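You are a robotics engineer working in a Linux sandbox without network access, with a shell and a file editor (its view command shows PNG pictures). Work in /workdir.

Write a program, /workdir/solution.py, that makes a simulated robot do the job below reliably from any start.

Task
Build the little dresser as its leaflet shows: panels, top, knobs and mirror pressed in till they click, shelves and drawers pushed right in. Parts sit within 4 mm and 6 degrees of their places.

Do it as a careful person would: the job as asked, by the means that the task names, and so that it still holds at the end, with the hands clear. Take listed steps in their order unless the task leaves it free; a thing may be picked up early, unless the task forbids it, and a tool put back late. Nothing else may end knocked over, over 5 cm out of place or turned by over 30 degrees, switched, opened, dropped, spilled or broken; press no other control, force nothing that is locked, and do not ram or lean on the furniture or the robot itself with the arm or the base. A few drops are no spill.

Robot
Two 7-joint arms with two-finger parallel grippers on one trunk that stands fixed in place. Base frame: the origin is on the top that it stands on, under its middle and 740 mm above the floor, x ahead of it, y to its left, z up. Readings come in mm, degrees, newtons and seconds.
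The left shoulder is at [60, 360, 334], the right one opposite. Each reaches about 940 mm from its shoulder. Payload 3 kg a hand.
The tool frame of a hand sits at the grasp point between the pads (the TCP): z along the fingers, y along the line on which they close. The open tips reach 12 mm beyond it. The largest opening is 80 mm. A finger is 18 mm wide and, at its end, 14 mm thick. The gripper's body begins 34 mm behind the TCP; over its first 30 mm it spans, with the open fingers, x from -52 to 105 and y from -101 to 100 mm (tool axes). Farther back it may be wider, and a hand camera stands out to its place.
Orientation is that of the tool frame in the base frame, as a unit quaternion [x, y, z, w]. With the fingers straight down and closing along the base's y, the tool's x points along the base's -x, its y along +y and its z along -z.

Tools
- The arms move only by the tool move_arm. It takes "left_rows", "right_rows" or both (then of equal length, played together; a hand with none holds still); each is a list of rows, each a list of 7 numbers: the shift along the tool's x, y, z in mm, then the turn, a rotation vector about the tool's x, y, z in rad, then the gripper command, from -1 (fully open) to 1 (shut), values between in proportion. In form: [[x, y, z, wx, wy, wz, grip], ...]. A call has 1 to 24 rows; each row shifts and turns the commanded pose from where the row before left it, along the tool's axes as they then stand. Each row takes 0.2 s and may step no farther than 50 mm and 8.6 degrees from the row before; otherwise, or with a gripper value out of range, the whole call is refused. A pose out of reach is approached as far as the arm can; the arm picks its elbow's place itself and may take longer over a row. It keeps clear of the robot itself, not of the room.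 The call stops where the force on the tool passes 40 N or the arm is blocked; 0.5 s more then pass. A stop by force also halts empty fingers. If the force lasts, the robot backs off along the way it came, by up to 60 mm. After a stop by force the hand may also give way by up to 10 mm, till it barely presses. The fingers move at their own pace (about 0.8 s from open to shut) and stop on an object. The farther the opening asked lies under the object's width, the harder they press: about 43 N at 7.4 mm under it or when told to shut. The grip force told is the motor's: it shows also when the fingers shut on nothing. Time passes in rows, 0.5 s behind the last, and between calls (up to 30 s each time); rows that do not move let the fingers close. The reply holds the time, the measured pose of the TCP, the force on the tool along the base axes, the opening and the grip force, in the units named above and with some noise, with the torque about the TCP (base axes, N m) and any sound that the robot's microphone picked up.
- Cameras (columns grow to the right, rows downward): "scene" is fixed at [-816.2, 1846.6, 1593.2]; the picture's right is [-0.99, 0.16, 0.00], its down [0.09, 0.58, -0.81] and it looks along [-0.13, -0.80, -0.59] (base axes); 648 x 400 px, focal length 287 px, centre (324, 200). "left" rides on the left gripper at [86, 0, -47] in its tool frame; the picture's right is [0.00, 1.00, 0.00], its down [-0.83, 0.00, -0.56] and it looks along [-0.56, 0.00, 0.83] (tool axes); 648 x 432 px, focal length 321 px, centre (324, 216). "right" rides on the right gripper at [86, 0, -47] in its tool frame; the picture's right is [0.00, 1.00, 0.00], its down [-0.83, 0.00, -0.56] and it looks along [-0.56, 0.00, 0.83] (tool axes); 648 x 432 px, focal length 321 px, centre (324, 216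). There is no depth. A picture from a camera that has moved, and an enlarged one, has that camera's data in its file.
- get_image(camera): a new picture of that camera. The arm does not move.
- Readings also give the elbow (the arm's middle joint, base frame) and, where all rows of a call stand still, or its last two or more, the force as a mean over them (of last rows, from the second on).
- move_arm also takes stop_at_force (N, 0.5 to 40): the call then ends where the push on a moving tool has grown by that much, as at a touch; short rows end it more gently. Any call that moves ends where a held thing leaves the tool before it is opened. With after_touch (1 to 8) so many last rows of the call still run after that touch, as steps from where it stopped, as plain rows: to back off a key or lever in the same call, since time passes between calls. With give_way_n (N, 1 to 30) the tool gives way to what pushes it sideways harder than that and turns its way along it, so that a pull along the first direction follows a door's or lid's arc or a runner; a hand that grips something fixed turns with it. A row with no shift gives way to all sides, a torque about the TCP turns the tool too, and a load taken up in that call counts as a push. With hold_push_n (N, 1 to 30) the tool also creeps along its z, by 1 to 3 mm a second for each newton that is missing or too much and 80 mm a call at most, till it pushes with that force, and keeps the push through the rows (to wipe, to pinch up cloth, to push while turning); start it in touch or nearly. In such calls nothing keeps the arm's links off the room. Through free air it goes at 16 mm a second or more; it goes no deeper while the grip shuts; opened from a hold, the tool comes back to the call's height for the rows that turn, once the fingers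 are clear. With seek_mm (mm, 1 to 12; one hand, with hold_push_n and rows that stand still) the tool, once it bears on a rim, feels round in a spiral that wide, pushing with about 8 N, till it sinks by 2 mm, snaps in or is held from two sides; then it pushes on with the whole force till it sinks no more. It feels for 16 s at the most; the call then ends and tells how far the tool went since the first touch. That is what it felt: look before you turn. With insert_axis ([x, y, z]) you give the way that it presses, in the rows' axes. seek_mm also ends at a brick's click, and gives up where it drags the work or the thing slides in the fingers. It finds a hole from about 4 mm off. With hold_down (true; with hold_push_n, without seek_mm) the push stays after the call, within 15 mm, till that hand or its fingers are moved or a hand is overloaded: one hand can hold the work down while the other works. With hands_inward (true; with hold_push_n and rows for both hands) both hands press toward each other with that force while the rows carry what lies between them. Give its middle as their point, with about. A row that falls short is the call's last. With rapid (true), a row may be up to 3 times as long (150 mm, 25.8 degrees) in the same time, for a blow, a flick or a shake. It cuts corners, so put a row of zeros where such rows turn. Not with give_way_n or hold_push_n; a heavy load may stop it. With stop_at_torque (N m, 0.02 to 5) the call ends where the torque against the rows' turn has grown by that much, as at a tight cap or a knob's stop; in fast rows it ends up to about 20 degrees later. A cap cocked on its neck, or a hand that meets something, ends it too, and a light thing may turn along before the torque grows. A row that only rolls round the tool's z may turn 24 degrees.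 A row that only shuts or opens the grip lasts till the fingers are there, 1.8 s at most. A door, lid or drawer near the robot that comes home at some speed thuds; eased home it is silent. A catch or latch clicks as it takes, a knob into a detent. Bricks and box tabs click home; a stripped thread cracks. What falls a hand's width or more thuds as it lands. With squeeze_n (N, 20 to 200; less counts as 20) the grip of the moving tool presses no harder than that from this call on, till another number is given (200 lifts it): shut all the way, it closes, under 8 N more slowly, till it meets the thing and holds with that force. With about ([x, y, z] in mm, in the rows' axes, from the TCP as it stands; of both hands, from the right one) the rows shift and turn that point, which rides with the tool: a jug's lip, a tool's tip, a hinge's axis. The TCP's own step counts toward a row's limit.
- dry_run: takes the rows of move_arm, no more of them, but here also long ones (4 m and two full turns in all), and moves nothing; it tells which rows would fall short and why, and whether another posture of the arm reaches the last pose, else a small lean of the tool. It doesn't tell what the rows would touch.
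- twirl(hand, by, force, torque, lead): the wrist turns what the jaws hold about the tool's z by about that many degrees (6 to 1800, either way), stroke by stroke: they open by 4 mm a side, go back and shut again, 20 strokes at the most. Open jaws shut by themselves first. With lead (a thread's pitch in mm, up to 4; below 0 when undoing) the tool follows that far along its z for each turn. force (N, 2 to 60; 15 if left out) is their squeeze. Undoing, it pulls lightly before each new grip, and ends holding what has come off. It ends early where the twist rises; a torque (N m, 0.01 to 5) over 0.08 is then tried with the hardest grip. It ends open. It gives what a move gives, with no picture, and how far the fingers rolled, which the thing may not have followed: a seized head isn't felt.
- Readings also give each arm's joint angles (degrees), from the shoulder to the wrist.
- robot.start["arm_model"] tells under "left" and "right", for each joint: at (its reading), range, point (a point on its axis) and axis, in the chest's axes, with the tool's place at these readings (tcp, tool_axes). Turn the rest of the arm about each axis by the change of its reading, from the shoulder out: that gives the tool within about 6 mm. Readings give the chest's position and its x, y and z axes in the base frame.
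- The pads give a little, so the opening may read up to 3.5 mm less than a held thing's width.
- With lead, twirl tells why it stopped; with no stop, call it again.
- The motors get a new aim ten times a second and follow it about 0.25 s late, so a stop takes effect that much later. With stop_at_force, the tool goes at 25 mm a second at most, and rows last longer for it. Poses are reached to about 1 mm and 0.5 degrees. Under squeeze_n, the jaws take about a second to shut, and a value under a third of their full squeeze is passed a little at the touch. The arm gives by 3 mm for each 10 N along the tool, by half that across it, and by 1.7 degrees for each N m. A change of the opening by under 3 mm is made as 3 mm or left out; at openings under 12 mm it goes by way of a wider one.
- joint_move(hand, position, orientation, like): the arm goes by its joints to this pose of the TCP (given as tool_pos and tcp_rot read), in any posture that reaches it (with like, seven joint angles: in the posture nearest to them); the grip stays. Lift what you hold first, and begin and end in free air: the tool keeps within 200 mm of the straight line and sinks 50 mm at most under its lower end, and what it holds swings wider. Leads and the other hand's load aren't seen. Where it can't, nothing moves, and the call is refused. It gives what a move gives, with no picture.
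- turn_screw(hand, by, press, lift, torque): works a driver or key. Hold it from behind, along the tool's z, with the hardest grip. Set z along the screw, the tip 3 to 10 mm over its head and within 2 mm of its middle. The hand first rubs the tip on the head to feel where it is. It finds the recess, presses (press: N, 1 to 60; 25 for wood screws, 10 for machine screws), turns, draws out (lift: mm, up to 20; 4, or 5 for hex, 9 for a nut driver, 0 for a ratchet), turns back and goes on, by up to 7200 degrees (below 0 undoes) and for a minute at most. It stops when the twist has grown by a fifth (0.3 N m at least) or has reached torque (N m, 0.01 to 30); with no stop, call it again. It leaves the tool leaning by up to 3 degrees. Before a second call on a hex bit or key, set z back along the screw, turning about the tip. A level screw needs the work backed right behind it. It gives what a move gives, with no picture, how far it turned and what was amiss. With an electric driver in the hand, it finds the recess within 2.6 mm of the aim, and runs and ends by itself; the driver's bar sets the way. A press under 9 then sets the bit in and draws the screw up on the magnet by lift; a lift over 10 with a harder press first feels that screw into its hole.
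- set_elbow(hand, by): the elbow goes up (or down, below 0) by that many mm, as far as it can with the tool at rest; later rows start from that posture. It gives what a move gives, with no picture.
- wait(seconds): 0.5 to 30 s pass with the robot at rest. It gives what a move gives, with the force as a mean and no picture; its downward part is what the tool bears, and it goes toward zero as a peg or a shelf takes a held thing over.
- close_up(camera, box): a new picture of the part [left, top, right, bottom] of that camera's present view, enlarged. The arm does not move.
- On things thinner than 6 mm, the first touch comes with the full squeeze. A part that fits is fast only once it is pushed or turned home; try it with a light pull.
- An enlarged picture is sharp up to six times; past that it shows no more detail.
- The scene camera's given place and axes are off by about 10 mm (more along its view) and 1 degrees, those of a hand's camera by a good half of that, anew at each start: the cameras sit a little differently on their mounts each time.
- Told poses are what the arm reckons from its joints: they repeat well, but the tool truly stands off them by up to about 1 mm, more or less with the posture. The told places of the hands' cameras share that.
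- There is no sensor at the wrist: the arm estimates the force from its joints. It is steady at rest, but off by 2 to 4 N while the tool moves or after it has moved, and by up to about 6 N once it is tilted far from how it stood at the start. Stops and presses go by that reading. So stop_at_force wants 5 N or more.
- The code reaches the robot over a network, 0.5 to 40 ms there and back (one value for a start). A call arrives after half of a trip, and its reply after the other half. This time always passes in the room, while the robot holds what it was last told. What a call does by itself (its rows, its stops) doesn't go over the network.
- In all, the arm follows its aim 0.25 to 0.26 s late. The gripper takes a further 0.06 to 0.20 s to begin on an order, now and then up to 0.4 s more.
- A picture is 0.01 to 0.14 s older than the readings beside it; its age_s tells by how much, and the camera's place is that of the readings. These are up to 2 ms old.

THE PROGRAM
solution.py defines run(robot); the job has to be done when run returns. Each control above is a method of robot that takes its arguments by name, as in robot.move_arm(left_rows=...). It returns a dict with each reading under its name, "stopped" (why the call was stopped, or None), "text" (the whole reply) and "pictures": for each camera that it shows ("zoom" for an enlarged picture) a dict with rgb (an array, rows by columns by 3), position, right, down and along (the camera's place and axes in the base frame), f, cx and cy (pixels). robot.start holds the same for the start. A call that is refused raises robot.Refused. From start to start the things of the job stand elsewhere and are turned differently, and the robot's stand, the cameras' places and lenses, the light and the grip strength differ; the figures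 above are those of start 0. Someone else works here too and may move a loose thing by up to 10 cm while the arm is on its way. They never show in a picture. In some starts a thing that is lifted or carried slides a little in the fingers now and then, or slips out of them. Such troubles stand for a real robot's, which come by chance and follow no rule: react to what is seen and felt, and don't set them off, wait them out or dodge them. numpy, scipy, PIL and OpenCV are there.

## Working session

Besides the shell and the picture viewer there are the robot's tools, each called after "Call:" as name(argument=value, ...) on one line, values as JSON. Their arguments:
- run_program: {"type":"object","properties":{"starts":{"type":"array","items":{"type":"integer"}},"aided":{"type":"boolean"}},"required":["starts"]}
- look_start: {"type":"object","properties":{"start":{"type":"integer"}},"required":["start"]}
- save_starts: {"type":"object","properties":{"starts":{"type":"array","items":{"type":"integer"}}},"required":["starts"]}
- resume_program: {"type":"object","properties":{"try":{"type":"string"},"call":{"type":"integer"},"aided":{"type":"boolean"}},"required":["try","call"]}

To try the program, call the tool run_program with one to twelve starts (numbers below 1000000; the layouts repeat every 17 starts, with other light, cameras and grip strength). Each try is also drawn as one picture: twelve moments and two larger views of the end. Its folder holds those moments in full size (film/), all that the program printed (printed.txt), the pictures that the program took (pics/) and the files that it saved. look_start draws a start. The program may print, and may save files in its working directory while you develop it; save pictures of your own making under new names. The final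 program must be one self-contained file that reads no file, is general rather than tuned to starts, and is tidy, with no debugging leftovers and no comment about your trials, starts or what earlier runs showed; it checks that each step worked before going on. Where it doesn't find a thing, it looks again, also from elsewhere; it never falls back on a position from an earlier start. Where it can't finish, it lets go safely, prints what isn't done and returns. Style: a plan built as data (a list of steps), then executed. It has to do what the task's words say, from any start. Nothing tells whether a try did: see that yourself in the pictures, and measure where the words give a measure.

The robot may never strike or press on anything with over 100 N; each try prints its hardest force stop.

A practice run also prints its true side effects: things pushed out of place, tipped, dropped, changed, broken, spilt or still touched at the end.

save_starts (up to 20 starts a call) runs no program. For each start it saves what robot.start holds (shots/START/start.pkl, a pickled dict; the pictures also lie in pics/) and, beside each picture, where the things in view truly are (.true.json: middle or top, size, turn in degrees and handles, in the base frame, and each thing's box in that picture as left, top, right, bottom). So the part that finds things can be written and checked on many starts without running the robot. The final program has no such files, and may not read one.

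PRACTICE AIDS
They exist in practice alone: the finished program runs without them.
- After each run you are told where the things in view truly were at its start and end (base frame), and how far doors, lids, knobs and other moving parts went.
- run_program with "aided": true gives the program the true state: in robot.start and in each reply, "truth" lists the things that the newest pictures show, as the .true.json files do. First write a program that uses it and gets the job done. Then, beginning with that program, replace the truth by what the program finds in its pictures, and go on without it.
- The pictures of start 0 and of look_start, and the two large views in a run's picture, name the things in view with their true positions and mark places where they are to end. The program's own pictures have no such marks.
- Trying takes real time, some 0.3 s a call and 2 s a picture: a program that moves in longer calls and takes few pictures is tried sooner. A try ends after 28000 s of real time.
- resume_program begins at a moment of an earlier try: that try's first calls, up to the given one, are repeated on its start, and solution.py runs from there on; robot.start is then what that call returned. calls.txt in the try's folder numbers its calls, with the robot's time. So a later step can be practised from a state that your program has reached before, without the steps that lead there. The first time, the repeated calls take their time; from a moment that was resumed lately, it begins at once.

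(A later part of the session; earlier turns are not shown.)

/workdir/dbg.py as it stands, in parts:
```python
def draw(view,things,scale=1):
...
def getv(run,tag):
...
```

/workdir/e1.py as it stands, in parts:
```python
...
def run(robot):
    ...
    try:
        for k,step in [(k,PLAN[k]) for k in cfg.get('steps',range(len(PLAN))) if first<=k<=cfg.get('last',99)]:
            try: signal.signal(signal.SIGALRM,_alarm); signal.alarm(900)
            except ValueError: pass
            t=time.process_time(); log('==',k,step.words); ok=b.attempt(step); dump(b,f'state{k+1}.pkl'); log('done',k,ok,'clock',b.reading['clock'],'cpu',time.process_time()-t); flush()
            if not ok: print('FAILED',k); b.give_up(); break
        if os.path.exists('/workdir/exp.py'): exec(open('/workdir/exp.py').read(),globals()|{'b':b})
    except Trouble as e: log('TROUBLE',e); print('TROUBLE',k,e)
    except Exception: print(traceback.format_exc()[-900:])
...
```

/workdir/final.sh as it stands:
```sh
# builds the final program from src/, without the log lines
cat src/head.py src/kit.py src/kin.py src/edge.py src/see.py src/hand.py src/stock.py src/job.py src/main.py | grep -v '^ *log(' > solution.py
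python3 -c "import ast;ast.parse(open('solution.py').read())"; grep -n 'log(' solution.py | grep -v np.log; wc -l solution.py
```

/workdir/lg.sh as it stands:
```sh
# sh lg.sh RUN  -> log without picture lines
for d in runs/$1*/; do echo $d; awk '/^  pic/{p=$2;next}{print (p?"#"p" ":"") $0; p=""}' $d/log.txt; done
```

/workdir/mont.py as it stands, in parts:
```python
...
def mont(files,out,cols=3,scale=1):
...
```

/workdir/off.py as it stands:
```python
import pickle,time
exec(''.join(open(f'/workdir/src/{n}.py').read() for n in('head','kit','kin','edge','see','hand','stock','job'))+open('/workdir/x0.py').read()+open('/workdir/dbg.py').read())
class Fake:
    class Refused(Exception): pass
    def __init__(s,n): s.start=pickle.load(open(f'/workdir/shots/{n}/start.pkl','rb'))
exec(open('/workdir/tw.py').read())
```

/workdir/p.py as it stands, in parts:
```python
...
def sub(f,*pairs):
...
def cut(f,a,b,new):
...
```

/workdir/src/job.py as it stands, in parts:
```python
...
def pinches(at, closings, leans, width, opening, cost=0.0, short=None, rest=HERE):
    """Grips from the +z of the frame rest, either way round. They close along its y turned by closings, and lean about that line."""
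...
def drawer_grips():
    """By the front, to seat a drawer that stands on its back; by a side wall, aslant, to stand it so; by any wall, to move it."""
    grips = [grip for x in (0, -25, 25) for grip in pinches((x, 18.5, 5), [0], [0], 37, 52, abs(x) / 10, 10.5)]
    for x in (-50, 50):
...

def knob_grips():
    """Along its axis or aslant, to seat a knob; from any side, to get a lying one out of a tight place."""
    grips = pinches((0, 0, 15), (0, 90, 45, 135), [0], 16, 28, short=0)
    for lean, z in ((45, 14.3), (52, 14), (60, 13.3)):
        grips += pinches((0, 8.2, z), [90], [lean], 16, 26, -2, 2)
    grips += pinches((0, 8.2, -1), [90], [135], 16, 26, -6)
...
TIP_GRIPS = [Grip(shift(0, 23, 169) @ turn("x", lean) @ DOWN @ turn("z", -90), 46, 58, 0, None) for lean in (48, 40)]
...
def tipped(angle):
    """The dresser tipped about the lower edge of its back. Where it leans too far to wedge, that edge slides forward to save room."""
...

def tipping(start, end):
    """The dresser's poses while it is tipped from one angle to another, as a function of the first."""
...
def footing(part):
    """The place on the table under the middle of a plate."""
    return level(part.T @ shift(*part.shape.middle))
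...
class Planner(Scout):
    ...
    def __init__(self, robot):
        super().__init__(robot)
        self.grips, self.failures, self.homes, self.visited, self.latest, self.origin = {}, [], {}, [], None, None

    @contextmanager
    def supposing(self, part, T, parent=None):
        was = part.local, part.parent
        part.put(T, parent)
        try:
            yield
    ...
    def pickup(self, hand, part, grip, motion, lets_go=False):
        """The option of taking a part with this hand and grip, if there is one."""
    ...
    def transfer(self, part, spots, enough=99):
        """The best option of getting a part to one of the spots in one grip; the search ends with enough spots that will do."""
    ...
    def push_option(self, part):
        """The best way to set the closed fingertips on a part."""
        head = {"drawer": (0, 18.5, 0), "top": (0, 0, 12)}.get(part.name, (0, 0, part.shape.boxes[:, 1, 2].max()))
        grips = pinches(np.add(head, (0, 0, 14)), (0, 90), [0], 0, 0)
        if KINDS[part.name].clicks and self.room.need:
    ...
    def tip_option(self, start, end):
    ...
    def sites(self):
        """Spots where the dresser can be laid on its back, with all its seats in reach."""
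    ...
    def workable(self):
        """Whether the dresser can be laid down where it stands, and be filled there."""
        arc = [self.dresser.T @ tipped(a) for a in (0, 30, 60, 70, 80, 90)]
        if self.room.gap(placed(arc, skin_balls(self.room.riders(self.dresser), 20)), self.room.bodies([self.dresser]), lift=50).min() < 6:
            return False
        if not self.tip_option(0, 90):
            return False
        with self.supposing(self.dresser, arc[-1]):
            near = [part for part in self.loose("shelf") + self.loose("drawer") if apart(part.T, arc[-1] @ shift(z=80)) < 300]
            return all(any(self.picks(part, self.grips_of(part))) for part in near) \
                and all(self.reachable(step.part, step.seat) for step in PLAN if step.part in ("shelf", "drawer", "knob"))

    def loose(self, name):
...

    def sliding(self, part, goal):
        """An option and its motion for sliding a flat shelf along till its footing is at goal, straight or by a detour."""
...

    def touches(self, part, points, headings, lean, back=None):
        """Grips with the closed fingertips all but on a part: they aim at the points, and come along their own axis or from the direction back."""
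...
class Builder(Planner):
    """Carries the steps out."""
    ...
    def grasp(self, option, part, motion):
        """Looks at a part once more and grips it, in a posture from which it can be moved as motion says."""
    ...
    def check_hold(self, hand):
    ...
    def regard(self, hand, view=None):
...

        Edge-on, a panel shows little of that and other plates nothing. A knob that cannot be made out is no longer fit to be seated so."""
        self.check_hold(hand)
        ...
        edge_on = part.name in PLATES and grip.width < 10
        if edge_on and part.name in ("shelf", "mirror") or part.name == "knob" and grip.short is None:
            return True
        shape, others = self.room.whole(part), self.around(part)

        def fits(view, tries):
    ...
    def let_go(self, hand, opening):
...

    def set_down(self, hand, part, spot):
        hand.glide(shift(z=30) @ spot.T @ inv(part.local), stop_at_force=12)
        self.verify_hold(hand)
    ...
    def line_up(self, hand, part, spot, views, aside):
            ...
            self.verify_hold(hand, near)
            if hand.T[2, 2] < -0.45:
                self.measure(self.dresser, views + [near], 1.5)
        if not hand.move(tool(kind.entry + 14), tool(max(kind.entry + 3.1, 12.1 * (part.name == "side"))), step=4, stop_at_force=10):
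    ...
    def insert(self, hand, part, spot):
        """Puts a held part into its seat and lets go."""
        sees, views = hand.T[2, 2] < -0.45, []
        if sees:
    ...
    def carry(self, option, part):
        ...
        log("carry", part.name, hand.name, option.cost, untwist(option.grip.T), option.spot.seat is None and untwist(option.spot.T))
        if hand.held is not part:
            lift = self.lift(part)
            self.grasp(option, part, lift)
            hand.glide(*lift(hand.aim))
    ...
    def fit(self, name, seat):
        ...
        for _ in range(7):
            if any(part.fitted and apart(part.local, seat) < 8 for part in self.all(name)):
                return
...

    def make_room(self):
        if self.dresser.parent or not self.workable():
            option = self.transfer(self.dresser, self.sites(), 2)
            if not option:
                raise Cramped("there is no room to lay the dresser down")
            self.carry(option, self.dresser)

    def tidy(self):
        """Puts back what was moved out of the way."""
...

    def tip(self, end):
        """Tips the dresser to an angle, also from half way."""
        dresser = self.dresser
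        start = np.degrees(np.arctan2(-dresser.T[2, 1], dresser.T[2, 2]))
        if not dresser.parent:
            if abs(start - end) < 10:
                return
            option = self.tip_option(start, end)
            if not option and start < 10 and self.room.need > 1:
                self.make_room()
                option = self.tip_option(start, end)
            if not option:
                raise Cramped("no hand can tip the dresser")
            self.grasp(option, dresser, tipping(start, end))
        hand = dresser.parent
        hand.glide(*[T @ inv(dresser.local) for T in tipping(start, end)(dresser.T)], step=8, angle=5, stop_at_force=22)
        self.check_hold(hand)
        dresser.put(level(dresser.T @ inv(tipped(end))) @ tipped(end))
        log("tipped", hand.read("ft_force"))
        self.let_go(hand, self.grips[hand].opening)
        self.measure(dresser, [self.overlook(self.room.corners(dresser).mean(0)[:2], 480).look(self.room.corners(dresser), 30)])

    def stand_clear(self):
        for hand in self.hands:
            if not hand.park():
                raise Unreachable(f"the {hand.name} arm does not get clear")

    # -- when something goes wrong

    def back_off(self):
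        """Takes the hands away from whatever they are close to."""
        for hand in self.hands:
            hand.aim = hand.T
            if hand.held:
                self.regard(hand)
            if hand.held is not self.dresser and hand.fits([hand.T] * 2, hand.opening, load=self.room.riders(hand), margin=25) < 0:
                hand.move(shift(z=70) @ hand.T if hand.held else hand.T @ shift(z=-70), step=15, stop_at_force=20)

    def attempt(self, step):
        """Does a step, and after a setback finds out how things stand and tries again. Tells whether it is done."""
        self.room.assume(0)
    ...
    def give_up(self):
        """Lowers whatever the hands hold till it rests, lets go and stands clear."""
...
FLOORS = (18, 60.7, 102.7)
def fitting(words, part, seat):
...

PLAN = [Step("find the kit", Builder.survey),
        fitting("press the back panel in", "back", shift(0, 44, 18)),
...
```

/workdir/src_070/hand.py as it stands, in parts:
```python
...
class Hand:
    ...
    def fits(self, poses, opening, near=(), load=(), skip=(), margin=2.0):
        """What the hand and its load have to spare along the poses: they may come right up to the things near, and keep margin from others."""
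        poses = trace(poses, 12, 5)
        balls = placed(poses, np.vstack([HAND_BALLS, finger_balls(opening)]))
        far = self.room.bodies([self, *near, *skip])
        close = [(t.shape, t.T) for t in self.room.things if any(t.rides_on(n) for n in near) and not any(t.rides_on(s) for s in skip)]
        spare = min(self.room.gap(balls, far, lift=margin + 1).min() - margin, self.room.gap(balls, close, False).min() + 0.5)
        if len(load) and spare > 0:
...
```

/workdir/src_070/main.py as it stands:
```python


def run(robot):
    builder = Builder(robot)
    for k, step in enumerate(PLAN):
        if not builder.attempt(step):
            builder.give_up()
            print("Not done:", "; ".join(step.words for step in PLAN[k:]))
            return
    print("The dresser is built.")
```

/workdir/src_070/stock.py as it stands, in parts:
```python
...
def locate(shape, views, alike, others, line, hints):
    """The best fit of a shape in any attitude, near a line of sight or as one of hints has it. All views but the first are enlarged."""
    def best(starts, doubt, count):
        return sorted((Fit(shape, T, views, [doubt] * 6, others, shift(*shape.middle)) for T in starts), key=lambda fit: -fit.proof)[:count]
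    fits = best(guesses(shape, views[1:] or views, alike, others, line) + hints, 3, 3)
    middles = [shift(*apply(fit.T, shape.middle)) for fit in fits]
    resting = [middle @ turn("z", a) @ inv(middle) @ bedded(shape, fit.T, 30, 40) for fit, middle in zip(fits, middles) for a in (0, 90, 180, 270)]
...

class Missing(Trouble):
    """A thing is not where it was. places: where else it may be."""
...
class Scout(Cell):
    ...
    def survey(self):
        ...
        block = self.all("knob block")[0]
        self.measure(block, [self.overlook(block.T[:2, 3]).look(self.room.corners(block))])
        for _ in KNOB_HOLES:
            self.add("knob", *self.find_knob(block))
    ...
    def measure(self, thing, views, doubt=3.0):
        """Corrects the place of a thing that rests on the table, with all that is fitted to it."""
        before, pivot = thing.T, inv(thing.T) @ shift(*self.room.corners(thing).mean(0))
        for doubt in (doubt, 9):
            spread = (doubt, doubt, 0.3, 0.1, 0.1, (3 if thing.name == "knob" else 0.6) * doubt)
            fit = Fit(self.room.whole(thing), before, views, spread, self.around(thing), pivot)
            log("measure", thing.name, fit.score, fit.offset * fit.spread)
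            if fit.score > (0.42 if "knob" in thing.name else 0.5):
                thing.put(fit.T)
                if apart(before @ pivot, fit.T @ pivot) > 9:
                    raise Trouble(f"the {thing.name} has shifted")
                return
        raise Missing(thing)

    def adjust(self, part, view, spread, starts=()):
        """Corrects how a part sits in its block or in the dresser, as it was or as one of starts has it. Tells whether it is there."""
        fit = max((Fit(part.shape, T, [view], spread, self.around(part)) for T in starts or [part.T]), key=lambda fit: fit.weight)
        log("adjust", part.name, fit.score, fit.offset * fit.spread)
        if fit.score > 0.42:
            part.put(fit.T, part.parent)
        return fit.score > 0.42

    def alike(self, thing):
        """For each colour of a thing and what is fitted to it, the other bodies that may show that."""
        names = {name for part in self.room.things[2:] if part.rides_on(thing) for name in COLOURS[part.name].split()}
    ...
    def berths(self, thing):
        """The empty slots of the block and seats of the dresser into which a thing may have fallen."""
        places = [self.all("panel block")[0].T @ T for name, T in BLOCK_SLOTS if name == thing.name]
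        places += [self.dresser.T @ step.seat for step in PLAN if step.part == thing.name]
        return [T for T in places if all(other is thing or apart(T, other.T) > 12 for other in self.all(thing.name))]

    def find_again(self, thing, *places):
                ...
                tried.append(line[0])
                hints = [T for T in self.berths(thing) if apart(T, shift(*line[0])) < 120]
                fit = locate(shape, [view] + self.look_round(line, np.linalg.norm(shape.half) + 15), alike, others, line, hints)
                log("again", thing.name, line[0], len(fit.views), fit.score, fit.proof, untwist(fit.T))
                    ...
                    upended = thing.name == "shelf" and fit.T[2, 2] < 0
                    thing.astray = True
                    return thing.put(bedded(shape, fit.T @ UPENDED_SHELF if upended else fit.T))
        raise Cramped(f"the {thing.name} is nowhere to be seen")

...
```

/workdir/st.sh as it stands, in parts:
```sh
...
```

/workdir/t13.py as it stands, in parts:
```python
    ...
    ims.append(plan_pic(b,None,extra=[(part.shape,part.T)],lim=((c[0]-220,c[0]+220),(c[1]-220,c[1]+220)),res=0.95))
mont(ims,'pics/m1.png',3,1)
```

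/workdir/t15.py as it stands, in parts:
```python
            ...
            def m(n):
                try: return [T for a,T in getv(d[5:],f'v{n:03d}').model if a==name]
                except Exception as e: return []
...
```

```bash
cd /workdir && cat > ed.py <<'E'
from p import *
J,S,H='src/job.py','src/stock.py','src/hand.py'
sub(J,'pinches((x, 18.5, 5), [0], [0], 37, 52, abs(x) / 10, 10.5)','pinches((x, 18.5, -5), [0], [0], 37, 52, abs(x) / 10, 20.5)',
'pinches((0, 0, 15), (0, 90, 45, 135), [0], 16, 28, short=0)','pinches((0, 0, 14.2), (0, 90, 45, 135), [0], 16, 28, short=0)',
'((45, 14.3), (52, 14), (60, 13.3))','((45, 13.3), (52, 13), (60, 12.3))',
'pinches((0, 8.2, z), [90], [lean], 16, 26, -2, 2)','pinches((0, 7.9, z), [90], [lean], 16, 26, -2, 3)',
'''        Edge-on, a panel shows little of that and other plates nothing. A knob''','''        Edge-on, a panel shows little of that and other plates nothing; nor does the dresser as it is tipped. A knob''',
'''        if edge_on and part.name in ("shelf", "mirror") or part.name == "knob" and grip.short is None:
            return True
        shape, others = self.room.whole(part), self.around(part)
''','''        if edge_on and part.name in ("shelf", "mirror") or part.name == "knob" and grip.short is None or grip.opening == TIP_GRIPS[0].opening:
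            return True
        shape, others = self.room.whole(part), self.around(part) * (not part.shape.round)
''',
'''            if hand.T[2, 2] < -0.45:
                self.measure(self.dresser, views + [near], 1.5)''','''            if self.shows(hand, self.dresser):
                self.measure(self.dresser, views + [near], 1.5)''',
'sees, views = hand.T[2, 2] < -0.45, []','sees, views = self.shows(hand, self.dresser), []',
'''        hand.glide(*[T @ inv(dresser.local) for T in tipping(start, end)(dresser.T)], step=8, angle=5, stop_at_force=22)
        self.check_hold(hand)
''','''        hand.move(*[T @ inv(dresser.local) for T in tipping(start, end)(dresser.T)], step=8, angle=5, stop_at_force=22)
        self.check_hold(hand)
        if abs(leaning(dresser.T) - end) > 7:
            hand.move(shift(z=2) @ hand.aim)
            raise Trouble("the dresser has caught while being tipped")
''',
'''        dresser = self.dresser
        start = np.degrees(np.arctan2(-dresser.T[2, 1], dresser.T[2, 2]))
''','''        dresser, start = self.dresser, leaning(self.dresser.T)
''',
'''def tipping(start, end):''','''def leaning(T):
    """By how many degrees the dresser is tipped back."""
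    return np.degrees(np.arctan2(-T[2, 1], T[2, 2]))


def tipping(start, end):''')
cut(S,'        before, pivot = thing.T, inv(thing.T) @ shift(*self.room.corners(thing).mean(0))','    def adjust(self','''        before, pivot = thing.T, inv(thing.T) @ shift(*self.room.corners(thing).mean(0))
        least, swing = 0.42 if "knob" in thing.name else 0.5, 3 if thing.name == "knob" else 0.6
        search = lambda doubt: Fit(self.room.whole(thing), before, views, (doubt, doubt, 0.3, 0.1, 0.1, swing * doubt), self.around(thing), pivot)
        fit = search(doubt)
        if fit.score < 0.6:
            fit = max(fit, search(9), key=lambda other: other.score + 0.06 * (other is fit and fit.score > least))
        log("measure", thing.name, fit.score, fit.offset * fit.spread)
        if fit.score < least:
            raise Missing(thing)
        thing.put(fit.T)
        if apart(before @ pivot, fit.T @ pivot) > 9:
            raise Trouble(f"the {thing.name} has shifted")

    def shows(self, hand, thing):
        """Whether a hand's camera looks down on enough of a thing, past what the hand holds, to measure it."""
        eye, shape = hand.T @ hand.camera, self.room.whole(thing)
        points = apply(thing.T, shape.points)
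        seen = hand.lens.inside(hand.lens.project(points, eye)) & ~hidden(eye[:3, 3], points, [(shape, thing.T), *self.around(thing)])
        log("shows", thing.name, seen.sum())
        return hand.T[2, 2] < -0.45 and seen.sum() > 30

''')
sub(S,'''        self.measure(block, [self.overlook(block.T[:2, 3]).look(self.room.corners(block))])
''','''        view = self.overlook(block.T[:2, 3]).look(self.room.corners(block), 20)
        fits = [settled(KNOB_BLOCK, block.T @ shift(x), HERE, (0,), [view], self.around(block)) for x in (0, -10, 10)]
        block.put(max(fits, key=lambda fit: fit.score).T)
        log("knob block", *[fit.score for fit in fits])
''')
sub(H,'''self.room.gap(balls, far, lift=margin + 1).min() - margin,''','''self.room.gap(balls, far, lift=margin + 1).min() - margin,''',
'''        poses = trace(poses, 12, 5)
''','''        poses, margin = trace(poses, 12, 5), margin - 0.7 * self.room.need
''')
E
python3 ed.py && cat > t16.py <<'E'
exec(open('off.py').read())
v=getv('070_start57','v016'); T=[T for n,T in v.model if n=='knob block'][0]
for x in (0,-10,10): f=settled(KNOB_BLOCK,T@shift(x),HERE,(0,),[v]); print(f.score,untwist(f.T))
# low ways
for n in range(17):
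    b=room(n,5); t=time.time(); d=b.dresser
    if b.workable(): print(n,'workable'); continue
    o=b.transfer(d,b.sites(),2)
    if not o: print(n,'none'); continue
    outline_,bodies=skin_balls(b.room.riders(d),15),b.room.bodies([d]); rng=np.random.default_rng(0); res=[]
    for h in (12,45):
        start,goal=shift(z=h)@d.T,shift(z=h)@o.spot.T
        def free(via):
            s=b.room.gap(placed(trace([start,via,goal],8,6),outline_),bodies,lift=50); return s.min()>=min(3,s[0]-1)
        det=(shift(*rng.normal(0,sp,2))@start@turn('z',rng.normal(0,sp)) for sp in range(160))
        vs=list(itertools.islice(filter(free,det),4))
        res.append((len(vs),any(b.pickup(o.hand,d,o.grip,lambda T:[start,via,goal,o.spot.T],True) for via in vs)))
    print(n,untwist(inv(d.T)@o.spot.T).round(),res,round(time.time()-t))
E
python3 t16.py
```

```text
0.6875034283517311 [ 421.61 -136.75    0.      0.      0.     54.34]
0.39914308766546636 [ 418.61 -146.12    0.      0.      0.     54.32]
0.6803639270730283 [ 421.61 -136.74    0.      0.      0.     54.34]
0 [ -5. -22.   0.   0.   0. -86.] [(4, True), (4, True)] 12
1 [ 22.  27.   0.   0.   0. 103.] [(4, True), (4, True)] 12
2 [80. 20.  0.  0.  0. 89.] [(4, True), (4, True)] 11
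3 none
4 [ 330. -179.    0.    0.    0.  104.] [(4, True), (4, True)] 11
5 [ 56.  23.   0.   0.   0. 119.] [(4, True), (4, True)] 8
6 [ -56.  128.    0.   -0.   -0. -149.] [(4, True), (4, True)] 8
7 [  40. -155.    0.    0.    0.   31.] [(4, True), (4, True)] 8
8 [ 15. -70.   0.   0.   0.  47.] [(4, True), (4, True)] 9
9 [ 67. 164.   0.   0.   0. 149.] [(4, True), (4, True)] 10
10 [  3.  54.   0.   0.   0. 114.] [(4, True), (4, True)] 6
11 [-15.   9.   0.   0.   0. -83.] [(4, True), (4, True)] 6
12 [-76. -67.   0.  -0.  -0. -94.] [(4, True), (4, True)] 17
13 [  67.  -19.    0.   -0.   -0. -105.] [(4, True), (4, True)] 6
14 [ 59. -24.   0.   0.   0.  76.] [(4, True), (4, True)] 6
15 [ 20. 117.   0.   0.   0. 159.] [(4, False), (4, False)] 14Traceback (most recent call last):
  File "/workdir/t16.py", line 6, in <module>
    b=room(n,5); t=time.time(); d=b.dresser
  File "<string>", line 53, in room
  File "<string>", line 2382, in restore
FileNotFoundError: [Errno 2] No such file or directory: '/workdir/rooms/16.pkl'
```

```bash
cd /workdir && grep -n "def level" -A4 src/head.py; grep -n "def trace" -A12 src/head.py; cat > ed.py <<'E'
from p import *
J,S,H='src/job.py','src/stock.py','src/hand.py'
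cut(J,'    def sliding(self, part, goal):','    def touches(self','''    def detours(self, part, goal):
        """Places by way of which the footing of a part gets to goal, with the part clear of all else; the most direct first."""
        start, rng, bodies = footing(part), np.random.default_rng(0), self.room.bodies([part])
        outline = skin_balls([(shape, inv(start) @ part.T @ T) for shape, T in self.room.riders(part)], 15)
        for spread in range(160):
            via = shift(*rng.normal(0, spread, 2)) @ start @ turn("z", rng.normal(0, spread))
            spare = self.room.gap(placed(trace([start, via, goal], 8, 6), outline), bodies, lift=50)
            if spare.min() >= min(3, spare[0] - 1):
                yield via

    def skimming(self, option, part):
        """The option and the motion for carrying a thing to its spot just off the table, where that will do."""
        if option.spot.seat is None and not part.parent and np.abs(option.spot.T - part.T)[2].max() < 0.8 and part.name in ("plinth", "top", "knob block"):
            start, goal = footing(part), level(option.spot.T @ inv(part.T) @ footing(part))
            for via in itertools.islice(self.detours(part, goal), 12):
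                motion = lambda T: [shift(z=12) @ place @ inv(start) @ T for place in trace([start, via, goal], 30, 8)]
                pick = self.pickup(option.hand, part, option.grip, motion, True)
                if pick:
                    return pick, motion
        return None, None

    def sliding(self, part, goal):
        """An option and its motion for sliding a flat shelf along till its footing is at goal."""
        start, face = footing(part), turn("x", 90 * np.sign(part.T[2, 1])) @ shift(z=-44)
        grips = [grip for y in (0, -22, 22) for grip in pinches((0, y, 15), [90], [0], 0, 76, rest=face)]
        grips += [grip for x in (0, -25, 25) for grip in pinches((x, 0, 15), [0], [0], 0, 52, rest=face)]
        for via in itertools.islice(self.detours(part, goal), 4):
            motion = lambda T: [place @ inv(start) @ T for place in (via, goal)]
            option = next(filter(None, (self.pickup(hand, part, grip, motion, True) for grip in grips for hand in self.hands)), None)
            if option:
                return option, motion
        return None, None

''')
sub(J,'''option.spot.seat is None and not part.parent and np.abs(option.spot.T - part.T)[2].max() < 0.8 and part.name in ("plinth", "top", "knob block"):''','''option.spot.seat is None and not part.parent and min(part.T[2, 2], option.spot.T[2, 2]) > 0.999 and part.T[2, 3] < 2:''',
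'"""The place on the table under the middle of a plate."""','"""The place on the table under the middle of a part."""',
'''        if hand.held is not part:
            lift = self.lift(part)
''','''        pick, motion = self.skimming(option, part)
        if pick:
            self.grasp(pick, part, motion)
            hand.move(*[T @ inv(part.local) for T in motion(part.T)], step=20, stop_at_force=20)
            self.check_hold(hand)
            if apart(part.T, option.spot.T) < 25:
                return self.set_down(hand, part, option.spot, 12)
        elif hand.held is not part:
            lift = self.lift(part)
''',
'''    def set_down(self, hand, part, spot):
        hand.glide(shift(z=30) @''','''    def set_down(self, hand, part, spot, height=30):
        hand.glide(shift(z=height) @''')
E
python3 ed.py
```

```text
51:def level(T):
52-    """The place on the table under a frame, headed like its x axis."""
53-    return shift(*T[:2, 3]) @ turn("z", np.degrees(np.arctan2(T[1, 0], T[0, 0])))
54-
55-
68:def trace(poses, step=30.0, angle=8.0):
69-    """A polyline of poses, filled in."""
70-    return [poses[0]] + [T for A, B in zip(poses, poses[1:]) for T in between(A, B, step, angle)]
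71-
72-
73-def carried(Ts, points):
74-    """The points as they lie in each of the frames Ts."""
75-    Ts = np.asarray(Ts)
76-    return points @ Ts[:, :3, :3].transpose(0, 2, 1) + Ts[:, None, :3, 3]
77-
78-
79-class Trouble(Exception):
80-    """Something did not go as planned."""
```

```bash
cd /workdir && sh st.sh 070_start59 5 130 | head -24; sed -n '/^def getv/,$p' tw.py | head -12
```

```text
== 5 stand the dresser where there is room
carry plinth right 7.44 [-0.0 24.0 168.0 -127.3 127.3 0.0] [420.0 80.0 0.0 0.0 0.0 90.0]
#42 measure plinth 0.77 [-0.1 0.4 0.0 -0.0 -0.0 -0.0]
grip plinth right 45.90 [0.3 0.3 -0.3 -0.2 -0.2 0.1]
  STOP 313.60 stopped in row 2 (right hand): the held thing left the tool None [65.4 9.1 -8.2 121.6 2.3 49.6 -62.3] [362.5 115.7 2
TROUBLE the right hand did not get where it should
LOST plinth 14.60 ['heard: snap', 'heard: snap']
TROUBLE the plinth is not where it was
#46 again plinth [281.1 269.3 0.0] 4 0.32 -128.39 [313.5 226.4 160.1 154.1 -92.1 5.3]
#52 again plinth [269.9 311.3 0.0] 4 0.30 -145.89 [311.0 213.2 171.4 -169.9 -42.8 4.5]
#56 again plinth [301.7 232.5 0.0] 4 0.32 -192.88 [348.1 157.3 78.3 -90.0 54.2 89.6]
#60 again plinth [-18.2 -10.8 0.0] 3 0.32 -8.94 [83.4 -78.8 386.9 -22.0 -147.9 -50.4]
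#61 TROUBLE the plinth is nowhere to be seen
#65 again plinth [281.1 268.5 0.0] 4 0.29 -147.96 [300.5 218.8 171.1 -171.3 -43.0 1.7]
#71 again plinth [270.7 311.1 0.0] 4 0.32 -121.45 [297.4 237.3 166.6 173.1 43.8 -1.5]
#76 again plinth [278.3 198.5 0.0] 4 0.31 -133.52 [309.7 222.2 168.6 172.1 43.6 1.5]
#79 again plinth [-13.7 -10.6 0.0] 3 0.31 -5.49 [93.4 52.4 366.4 107.2 -5.5 -37.3]
#80 TROUBLE the plinth is nowhere to be seen
#84 again plinth [281.2 268.7 0.0] 4 0.31 -121.45 [316.1 207.9 168.5 45.9 -168.7 -13.7]
#90 again plinth [270.2 309.5 0.0] 4 0.32 -198.41 [346.7 159.7 73.4 -49.6 -81.8 -47.5]
#95 again plinth [279.7 197.7 0.0] 4 0.35 -88.04 [295.3 232.1 169.5 169.1 42.3 -3.6]
#98 again plinth [-12.6 -9.9 0.0] 3 0.21 -70.77 [7.3 -73.9 278.5 -71.3 -102.8 -67.6]
#99 TROUBLE the plinth is nowhere to be seen
#103 again plinth [281.1 268.9 0.0] 4 0.30 -225.54 [346.4 157.9 74.1 -47.2 -82.6 -49.5]
```

```bash
cd /workdir && cat > ed.py <<'E'
from p import *
J,S,H='src/job.py','src/stock.py','src/hand.py'
cut(S,'    middles = [shift(*apply(fit.T, shape.middle)) for fit in fits]','class Missing','''    fits += best([fit.T for fit in fits] + [T for fit in fits for T in resting(fit.T, [turn("z", a) for a in (0, 90, 180, 270)])], 4, 2)
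    if max(fit.score for fit in fits) < 0.55:
        fits += best([T for fit in fits[:2] for T in resting(fit.T, [pose(R=R) for R in Rot.create_group("O").as_matrix()])], 8, 3)
    return max(fits + best([fit.T for fit in fits], 1.5, 1), key=lambda fit: fit.proof)


''')
sub(S,'''    fits = best(guesses(shape, views[1:]''','''
    def resting(T, turns):
        T = bedded(shape, T, 30, 40)
        middle = shift(*apply(T, shape.middle))
        return [bedded(shape, middle @ R @ inv(middle) @ T, 30, 40) for R in turns]
    fits = best(guesses(shape, views[1:]''')
E
python3 ed.py; cat > t17.py <<'E'
exec(open('off.py').read())
import sys
for a in sys.argv[1:]:
    run,k,name,n0,n1=a.split(':'); b=from_state(run,int(k),int(run.split('start')[1])%17)
    th=b.all(name)[0]; views=[getv(run,f'v{n:03d}') for n in range(int(n0),int(n1)+1)]
    shape,alike,others=b.room.whole(th),b.alike(th),b.room.bodies([th])[2:]
    line=patches(views[0],alike,others,shape.half.max(),b.room.is_clutter,th.T[:2,3])[0]
    t=time.time(); f=locate(shape,views,alike,others,line,[]); print(a,line[0],f.score,f.proof,untwist(f.T),time.time()-t)
E
python3 t17.py 070_start59:6:plinth:43:46 070_start59:6:plinth:62:65 070_start59:6:plinth:81:84
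```

```text
070_start59:6:plinth:43:46 [281.06 269.31   0.  ] 0.3380202894675667 -107.72448153220091 [ 324.44  202.    157.79 -168.71  -42.56    3.51] 56.5555579662323
070_start59:6:plinth:62:65 [281.14 268.54   0.  ] 0.3164524060887784 -126.46957143392684 [ 315.77  212.87  161.64   42.95 -168.35  -12.39] 52.68349766731262
070_start59:6:plinth:81:84 [281.17 268.68   0.  ] 0.31928099765126794 -114.50984605748926 [ 328.26  219.46  159.84 -150.55   89.69   13.49] 51.928462266922
```

```bash
cd /workdir && cat > t18.py <<'E'
exec(open('off.py').read())
from mont import mont
run='070_start59'; b=from_state(run,6,8); th=b.dresser; views=[getv(run,f'v{n:03d}') for n in range(43,47)]
shape,alike,others=b.room.whole(th),b.alike(th),b.room.bodies([th])[2:]
fs=[Fit(shape,shift(339,163,54)@turn('z',28+a)@turn('x',-90)@shift(z=-9),views,[4]*6,others,shift(*shape.middle)) for a in (0,90,180,270)]
f=max(fs,key=lambda f:f.score); print([x.score for x in fs],f.proof,untwist(f.T),apply(f.T,shape.middle))
line=patches(views[0],alike,others,shape.half.max(),b.room.is_clutter,th.T[:2,3])[0]
G=guesses(shape,views[1:],alike,others,line)
for T in G[::4]: print(apply(T,shape.middle),untwist(inv(f.T)@T)[3:],T[2,:3])
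mont([draw(v,[(shape,f.T)]) for v in views]+[draw(v,[(shape,G[0])]) for v in views[1:3]],'pics/m1.png',3,0.65)
E
python3 t18.py
```

```text
[np.float64(0.6854274519416492), np.float64(0.1373105869932541), np.float64(0.23824984113915212), np.float64(0.19527251390626013)] 515.1152648483283 [342.37 154.47  54.12 -88.18 -22.08  22.25] [302.6  228.46  53.91]
[309.28 230.17  72.  ] [ -2.31  -3.22 -93.54] [ 1.    0.06 -0.06]
[307.54 222.96  72.19] [ 122.95 -130.81    5.34] [ 1.   -0.06  0.05]
[312.76 231.58  83.04] [ 50.81 -77.94  47.83] [ 0.01 -0.44  0.9 ]
[307.69 227.78  80.46] [-76.09 -77.52 -76.94] [-0.14  0.11 -0.98]
[301.95 233.3   82.94] [-70.07  54.15  87.42] [-0.19  0.27 -0.94]
```

View /workdir/pics/m1.png

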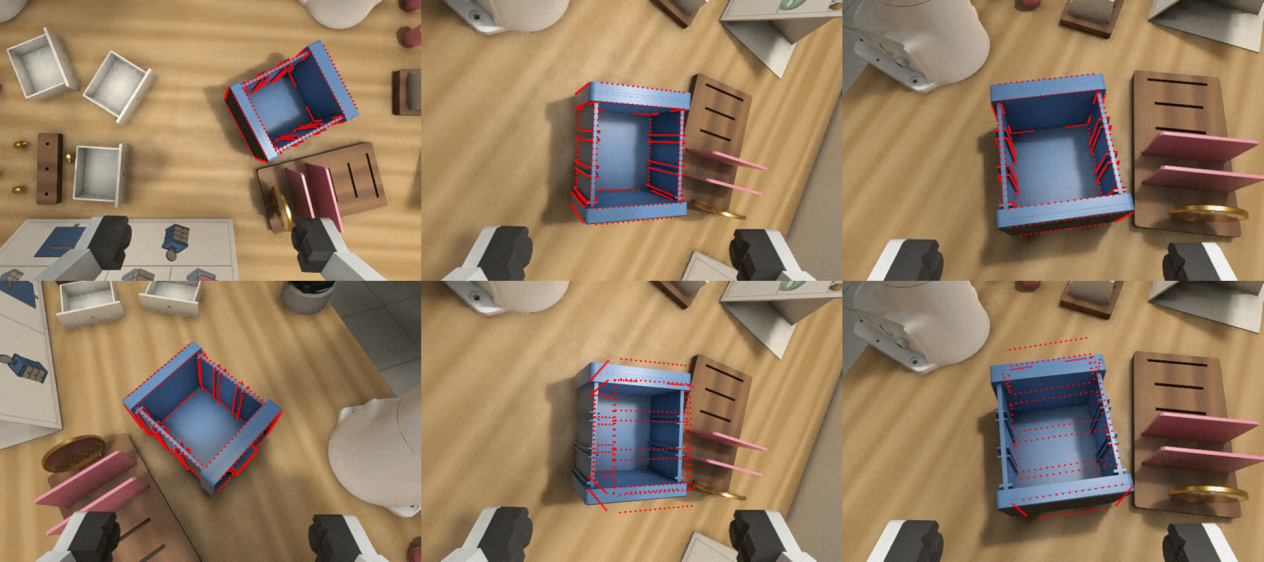

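```bash
cd /workdir && cat > ed.py <<'E'
from p import *
J,S,H='src/job.py','src/stock.py','src/hand.py'
sub(S,'''    fits = best(guesses(shape, views[1:] or views, alike, others, line) + hints, 3, 3)
''','''    starts = guesses(shape, views[1:] or views, alike, others, line)
    fits = best(starts + hints, 3, 3)
''','for fit in fits[:2] for T in resting(fit.T, [pose','for start in starts[:8:4] for T in resting(start, [pose',
'''        """The empty slots of the block and seats of the dresser into which a thing may have fallen."""
        places = [self.all("panel block")[0].T @ T for name, T in BLOCK_SLOTS if name == thing.name]
        places += [self.dresser.T @ step.seat for step in PLAN if step.part == thing.name]
        return [T for T in places if all(other is thing or apart(T, other.T) > 12 for other in self.all(thing.name))]
''','''        """(pose, thing) for the empty places in the blocks and in the dresser into which a thing may have fallen."""
        places = [(T, self.all("panel block")[0]) for name, T in BLOCK_SLOTS if name == thing.name]
        places += [(T, self.all("knob block")[0]) for T in KNOB_HOLES if thing.name == "knob"]
        places += [(step.seat, self.dresser) for step in PLAN if step.part == thing.name]
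        return [(base.T @ T, base) for T, base in places if all(other is thing or apart(base.T @ T, other.T) > 12 for other in self.all(thing.name))]
''',
'''                hints = [T for T in self.berths(thing) if apart(T, shift(*line[0])) < 120]
''','''                hints = [T for T, _ in self.berths(thing) + [(bedded(shape, thing.T, 30, 500), None)] if apart(T, shift(*line[0])) < 150]
''',
'''                    thing.astray = True
                    return thing.put(bedded(shape, fit.T @ UPENDED_SHELF if upended else fit.T))
''','''                    T = bedded(shape, fit.T @ UPENDED_SHELF if upended else fit.T)
                    blocks = [base for berth, base in self.berths(thing) if apart(berth, T) < 4 and T[2, 2] > 0.99 and base is not self.dresser]
                    thing.astray = not blocks
                    return thing.put(T, *blocks)
''')
E
python3 ed.py; python3 t17.py 070_start59:6:plinth:43:46 070_start59:6:plinth:62:65 070_start55:5:plinth:42:45
```

```text
070_start59:6:plinth:43:46 [281.06 269.31   0.  ] 0.4350137647730759 -24.682329418743986 [352.82 161.2   39.09 -49.53 -78.02 -45.72] 51.05943703651428
070_start59:6:plinth:62:65 [281.14 268.54   0.  ] 0.4081735127049051 -65.37479964223346 [333.03 150.69  40.64 -89.59  48.55  86.46] 52.1480610370636
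070_start55:5:plinth:42:45 [310.09 488.21   0.  ] 0.42974774785861297 -18.36879269223799 [342.85 466.17 163.01 172.41 -44.38  -0.82] 54.56053948402405
```

```bash
cd /workdir && cat > ed.py <<'E'
from p import *
J,S,H='src/job.py','src/stock.py','src/hand.py'
cut(S,'    def best(starts, doubt, count):','class Missing','''    def best(starts, spread, count):
        fits = [Fit(shape, T, views, np.resize(spread, 6), others, inv(T) @ shift(*apply(T, shape.middle))) for T in starts]
        return sorted(fits, key=lambda fit: -fit.proof)[:count]

    def resting(T, turns):
        T = bedded(shape, T, 30, 40)
        return [bedded(shape, T @ shift(*shape.middle) @ R @ shift(*-shape.middle), 30, 40) for R in turns]
    starts, faces = guesses(shape, views[1:] or views, alike, others, line), [pose(R=R) for R in Rot.create_group("O").as_matrix()]
    fits = best(starts + hints, 3, 3)
    fits += best([fit.T for fit in fits] + [T for fit in fits for T in resting(fit.T, faces) if T[2, :3] @ fit.T[2, :3] > 0.85], 4, 2)
    if max(fit.score for fit in fits) < 0.55:
        fits += best([fit.T for fit in best([T for start in starts[:8:4] for T in resting(start, faces)], (8, 8, 0, 0, 0, 5), 4)], 3, 2)
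    return max(fits + best([fit.T for fit in fits], 1.5, 1), key=lambda fit: fit.proof)


''')
E
python3 ed.py; python3 t17.py 070_start59:6:plinth:43:46 070_start59:6:plinth:62:65 070_start55:5:plinth:42:45
```

```text
070_start59:6:plinth:43:46 [281.06 269.31   0.  ] 0.6853158870764026 515.1064768102453 [342.39 154.47  54.14 -88.18 -22.09  22.26] 55.553595542907715
070_start59:6:plinth:62:65 [281.14 268.54   0.  ] 0.6699793599198595 481.53481886457246 [342.43 154.6   53.81 -88.16 -22.09  22.25] 53.05951952934265
070_start55:5:plinth:42:45 [310.09 488.21   0.  ] 0.41109257661613713 -36.923144791285964 [ 339.4   458.21  165.21 -173.04   44.93   -0.05] 53.65156626701355
```

```bash
cd /workdir && python3 t17.py 070_start55:4:plinth:42:45; cat > ed.py <<'E'
from p import *
J,S,H='src/job.py','src/stock.py','src/hand.py'
sub(J,'''    def make_room(self):
        if self.dresser.parent or not self.workable():
''','''    def make_room(self):
        if abs(leaning(self.dresser.T)) > 45 or self.grips.get(self.dresser.parent) in TIP_GRIPS:
            self.tip(0)
        if self.dresser.parent or not self.workable():
''')
E
grep -n "class Trouble" -A14 src/head.py
```

```text
070_start55:4:plinth:42:45 [306.13 492.21   0.  ] 0.6644555192694783 460.8649109101091 [340.3  462.55  -0.6    0.2   -0.23 150.85] 41.94732928276062
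79:class Trouble(Exception):
80-    """Something did not go as planned."""
81-
82-
83-class Cramped(Trouble):
84-    """There is no room for what has to be done or seen."""
85-
86-
87-class Bumped(Trouble):
88-    """An arm has met something on its way."""
89-
90-
91-class Unreachable(Trouble):
92-    """An arm does not get to a pose."""
```

```bash
cd /workdir && cat > ed.py <<'E'
from p import *
J,S,H='src/job.py','src/stock.py','src/hand.py'
cut(J,'    def make_room(self):','    def tidy(self):','''    def make_room(self):
        """Stands the dresser where it can be laid down and filled. If it has fallen on its back and no hand can raise it, it stays so."""
        dresser = self.dresser
        if self.tilting or not dresser.parent and leaning(dresser.T) > 45 and self.tip_option(90, 0):
            self.tip(0)
        if dresser.parent or leaning(dresser.T) < 45 and not self.workable():
            option = self.transfer(dresser, self.sites(), 2)
            if not option:
                raise Cramped("there is no room to lay the dresser down")
            self.carry(option, dresser)

''')
cut(J,'    def tip(self, end):','    def stand_clear(self):','''    def tip(self, end):
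        """Tips the dresser to an angle, also from half way."""
        dresser = self.dresser
        if not self.tilting:
            if not dresser.parent and abs(leaning(dresser.T) - end) < 10:
                return
            if dresser.parent or end and self.room.need > 1 and not self.tip_option(leaning(dresser.T), end):
                self.make_room()
            option = self.tip_option(leaning(dresser.T), end)
            if not option:
                raise Cramped("no hand can tip the dresser")
            self.grasp(option, dresser, tipping(leaning(dresser.T), end))
        hand = dresser.parent
        hand.move(*[T @ inv(dresser.local) for T in tipping(leaning(dresser.T), end)(dresser.T)], step=8, angle=5, stop_at_force=22)
        self.check_hold(hand)
        if abs(leaning(dresser.T) - end) > 7:
            hand.move(shift(z=2) @ hand.aim)
            raise Trouble("the dresser has caught while being tipped")
        dresser.put(level(dresser.T @ inv(tipped(end))) @ tipped(end))
        log("tipped", hand.read("ft_force"))
        self.let_go(hand, self.grips[hand].opening)
        self.measure(dresser, [self.overlook(self.room.corners(dresser).mean(0)[:2], 480).look(self.room.corners(dresser), 30)])

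    def look_over(self):
        """Looks at the front of the standing dresser. A drawer that has slid out no longer counts as fitted."""
        dresser, corners = self.dresser, self.room.corners(self.dresser)
        bearings = np.degrees(np.arctan2(dresser.T[1, 1], dresser.T[0, 1])) + np.array([25, -25, 0, 50, -50])
        hand = next((hand for slope in (50, 68) for hand in self.nearest(dresser.T[:2, 3]) if hand.watch(corners.mean(0), bearings, [slope])), None)
        view = (hand or self.overlook(apply(dresser.T, (0, -130, 0))[:2], 480)).look(corners, 50)
        self.measure(dresser, [view])
        for drawer in sorted(self.all("drawer"), key=lambda drawer: -drawer.T[2, 3]):
            for knob in self.all("knob"):
                if apart(knob.T, drawer.T @ shift(y=18.5)) < 8:
                    knob.put(knob.T, drawer)
            shape, others = self.room.whole(drawer), self.around(drawer)
            home, *out = [Fit(shape, drawer.T @ shift(z=z), [view], (0.6, 0.4, 0.6 + 2 * bool(z), 0.2, 0.3, 0.2), others) for z in (0, *range(6, 70, 6))]
            fit = max(out, key=lambda fit: fit.weight)
            log("front", home.score, home.weight, fit.score, fit.weight, untwist(inv(drawer.T) @ fit.T)[2])
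            if drawer.parent and fit.score > 0.5 and fit.weight > home.weight + 0.08 and apart(fit.T, drawer.T) > 2.5:
                drawer.fitted = False
                drawer.put(fit.T, dresser)
            elif drawer.parent and home.score < 0.25 and not self.loose("drawer"):
                drawer.fitted = False
                drawer.put(drawer.T)
                raise Missing(drawer)

''')
sub(J,'''        self.grips, self.failures, self.homes, self.visited, self.latest, self.origin = {}, [], {}, [], None, None
''','''        self.grips, self.failures, self.homes, self.visited, self.latest, self.origin = {}, [], {}, [], None, None

    @property
    def tilting(self):
        """Whether a hand has the dresser in a grip for tipping it."""
        return self.dresser.parent in self.hands and any(self.grips[self.dresser.parent].T is grip.T for grip in TIP_GRIPS)
''',
'grip.short is None or grip.opening == TIP_GRIPS[0].opening:','grip.short is None or self.tilting:',
'''        arc = [self.dresser.T @ tipped(a) for a in (0, 30, 60, 70, 80, 90)]
''','''        arc = [self.dresser.T @ tipped(a) for a in (0, 30, 60, 70, 80, 90)]
''',
'''        if not self.tip_option(0, 90):
            return False
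''','''        if arc[0][2, 2] < 0.99 or not self.tip_option(0, 90):
            return False
''',
'''for step in PLAN if step.part in ("shelf", "drawer", "knob"))''','''for step in FILLING if self.loose(step.part))''',
'''        head = {"drawer": (0, 18.5, 0), "top": (0, 0, 12)}.get(part.name, (0, 0, part.shape.boxes[:, 1, 2].max()))
''','''        head = (0, 18.5 * (part.name == "drawer"), 12 if part.name == "top" else self.room.whole(part).boxes[:, 1, 2].max())
''',
'if any(part.fitted and apart(part.local, seat) < 8 for part in self.all(name)):','if any(part.fitted and apart(part.T, self.dresser.T @ seat) < 8 for part in self.all(name)):',
'''    return np.degrees(np.arctan2(-T[2, 1], T[2, 2]))''','''    return np.degrees(np.arcsin(np.clip(-T[2, 1], -1, 1)) if abs(T[2, 0]) > 0.5 else np.arctan2(-T[2, 1], T[2, 2]))''')
sub(J,'''np.degrees(np.arcsin(np.clip(-T[2, 1], -1, 1)) if abs(T[2, 0]) > 0.5 else np.arctan2(-T[2, 1], T[2, 2]))''','''np.degrees(np.arctan2(-T[2, 1], T[2, 2] + abs(T[2, 0])))''')
cut(J,'PLAN = [Step("find the kit"',None,'''FILLING = [Step("lay the dresser on its back", lambda builder: builder.tip(90)),
           *[fitting(f"slide shelf {k + 1} in", "shelf", shift(0, 41, z) @ turn("x", 90)) for k, z in enumerate((58.9, 100.9))],
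           *[fitting(f"push drawer {k + 1} in", "drawer", shift(0, -52, z + 0.5) @ turn("x", 90)) for k, z in enumerate(FLOORS)],
           *[fitting(f"press knob {k + 1} in", "knob", shift(0, -52, z + 18.8) @ turn("x", 90)) for k, z in enumerate(FLOORS)],
           Step("put back what was in the way", Builder.tidy),
           Step("stand the dresser up", lambda builder: builder.tip(0)),
           Step("see that the drawers have stayed in", Builder.look_over)]
PLAN = [Step("find the kit", Builder.survey),
        fitting("press the back panel in", "back", shift(0, 44, 18)),
        *[fitting(f"press the {which} side in", "side", shift(x, -3, 18) @ turn("z", 90)) for which, x in (("left", -59), ("right", 59))],
        fitting("press the top on", "top", shift(z=140)),
        Step("stand the dresser where there is room", Builder.make_room),
        *FILLING,
        fitting("press the mirror in", "mirror", shift(0, 24, 168)),
        Step("stand clear", Builder.stand_clear)]
''')
open('src/main.py','w').write('''

def run(robot):
    builder, todo, repeats = Builder(robot), list(PLAN), 2
    while todo and builder.attempt(todo[0]):
        if todo.pop(0) is FILLING[-1] and builder.loose("drawer") and repeats:
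            todo[:0], repeats = FILLING, repeats - 1
    if todo:
        builder.give_up()
        print("Not done:", "; ".join(step.words for step in todo))
    else:
        print("Not done: a drawer does not stay in" if builder.loose("drawer") else "The dresser is built.")
''')
sub('e1.py',"        for k,step in [(k,PLAN[k]) for k in cfg.get('steps',range(len(PLAN))) if first<=k<=cfg.get('last',99)]:\n","        todo=[(k,PLAN[k]) for k in cfg.get('steps',range(len(PLAN))) if first<=k<=cfg.get('last',99)]; rep=2\n        while todo:\n            k,step=todo.pop(0)\n",
"b.give_up(); break\n","b.give_up(); break\n            if step is FILLING[-1] and b.loose('drawer') and rep: rep-=1; print('REDO'); todo[:0]=list(enumerate(FILLING,6))\n")
E
python3 ed.py && sh mk.sh && cat cfg.json
```

```text
{"last":99}
```

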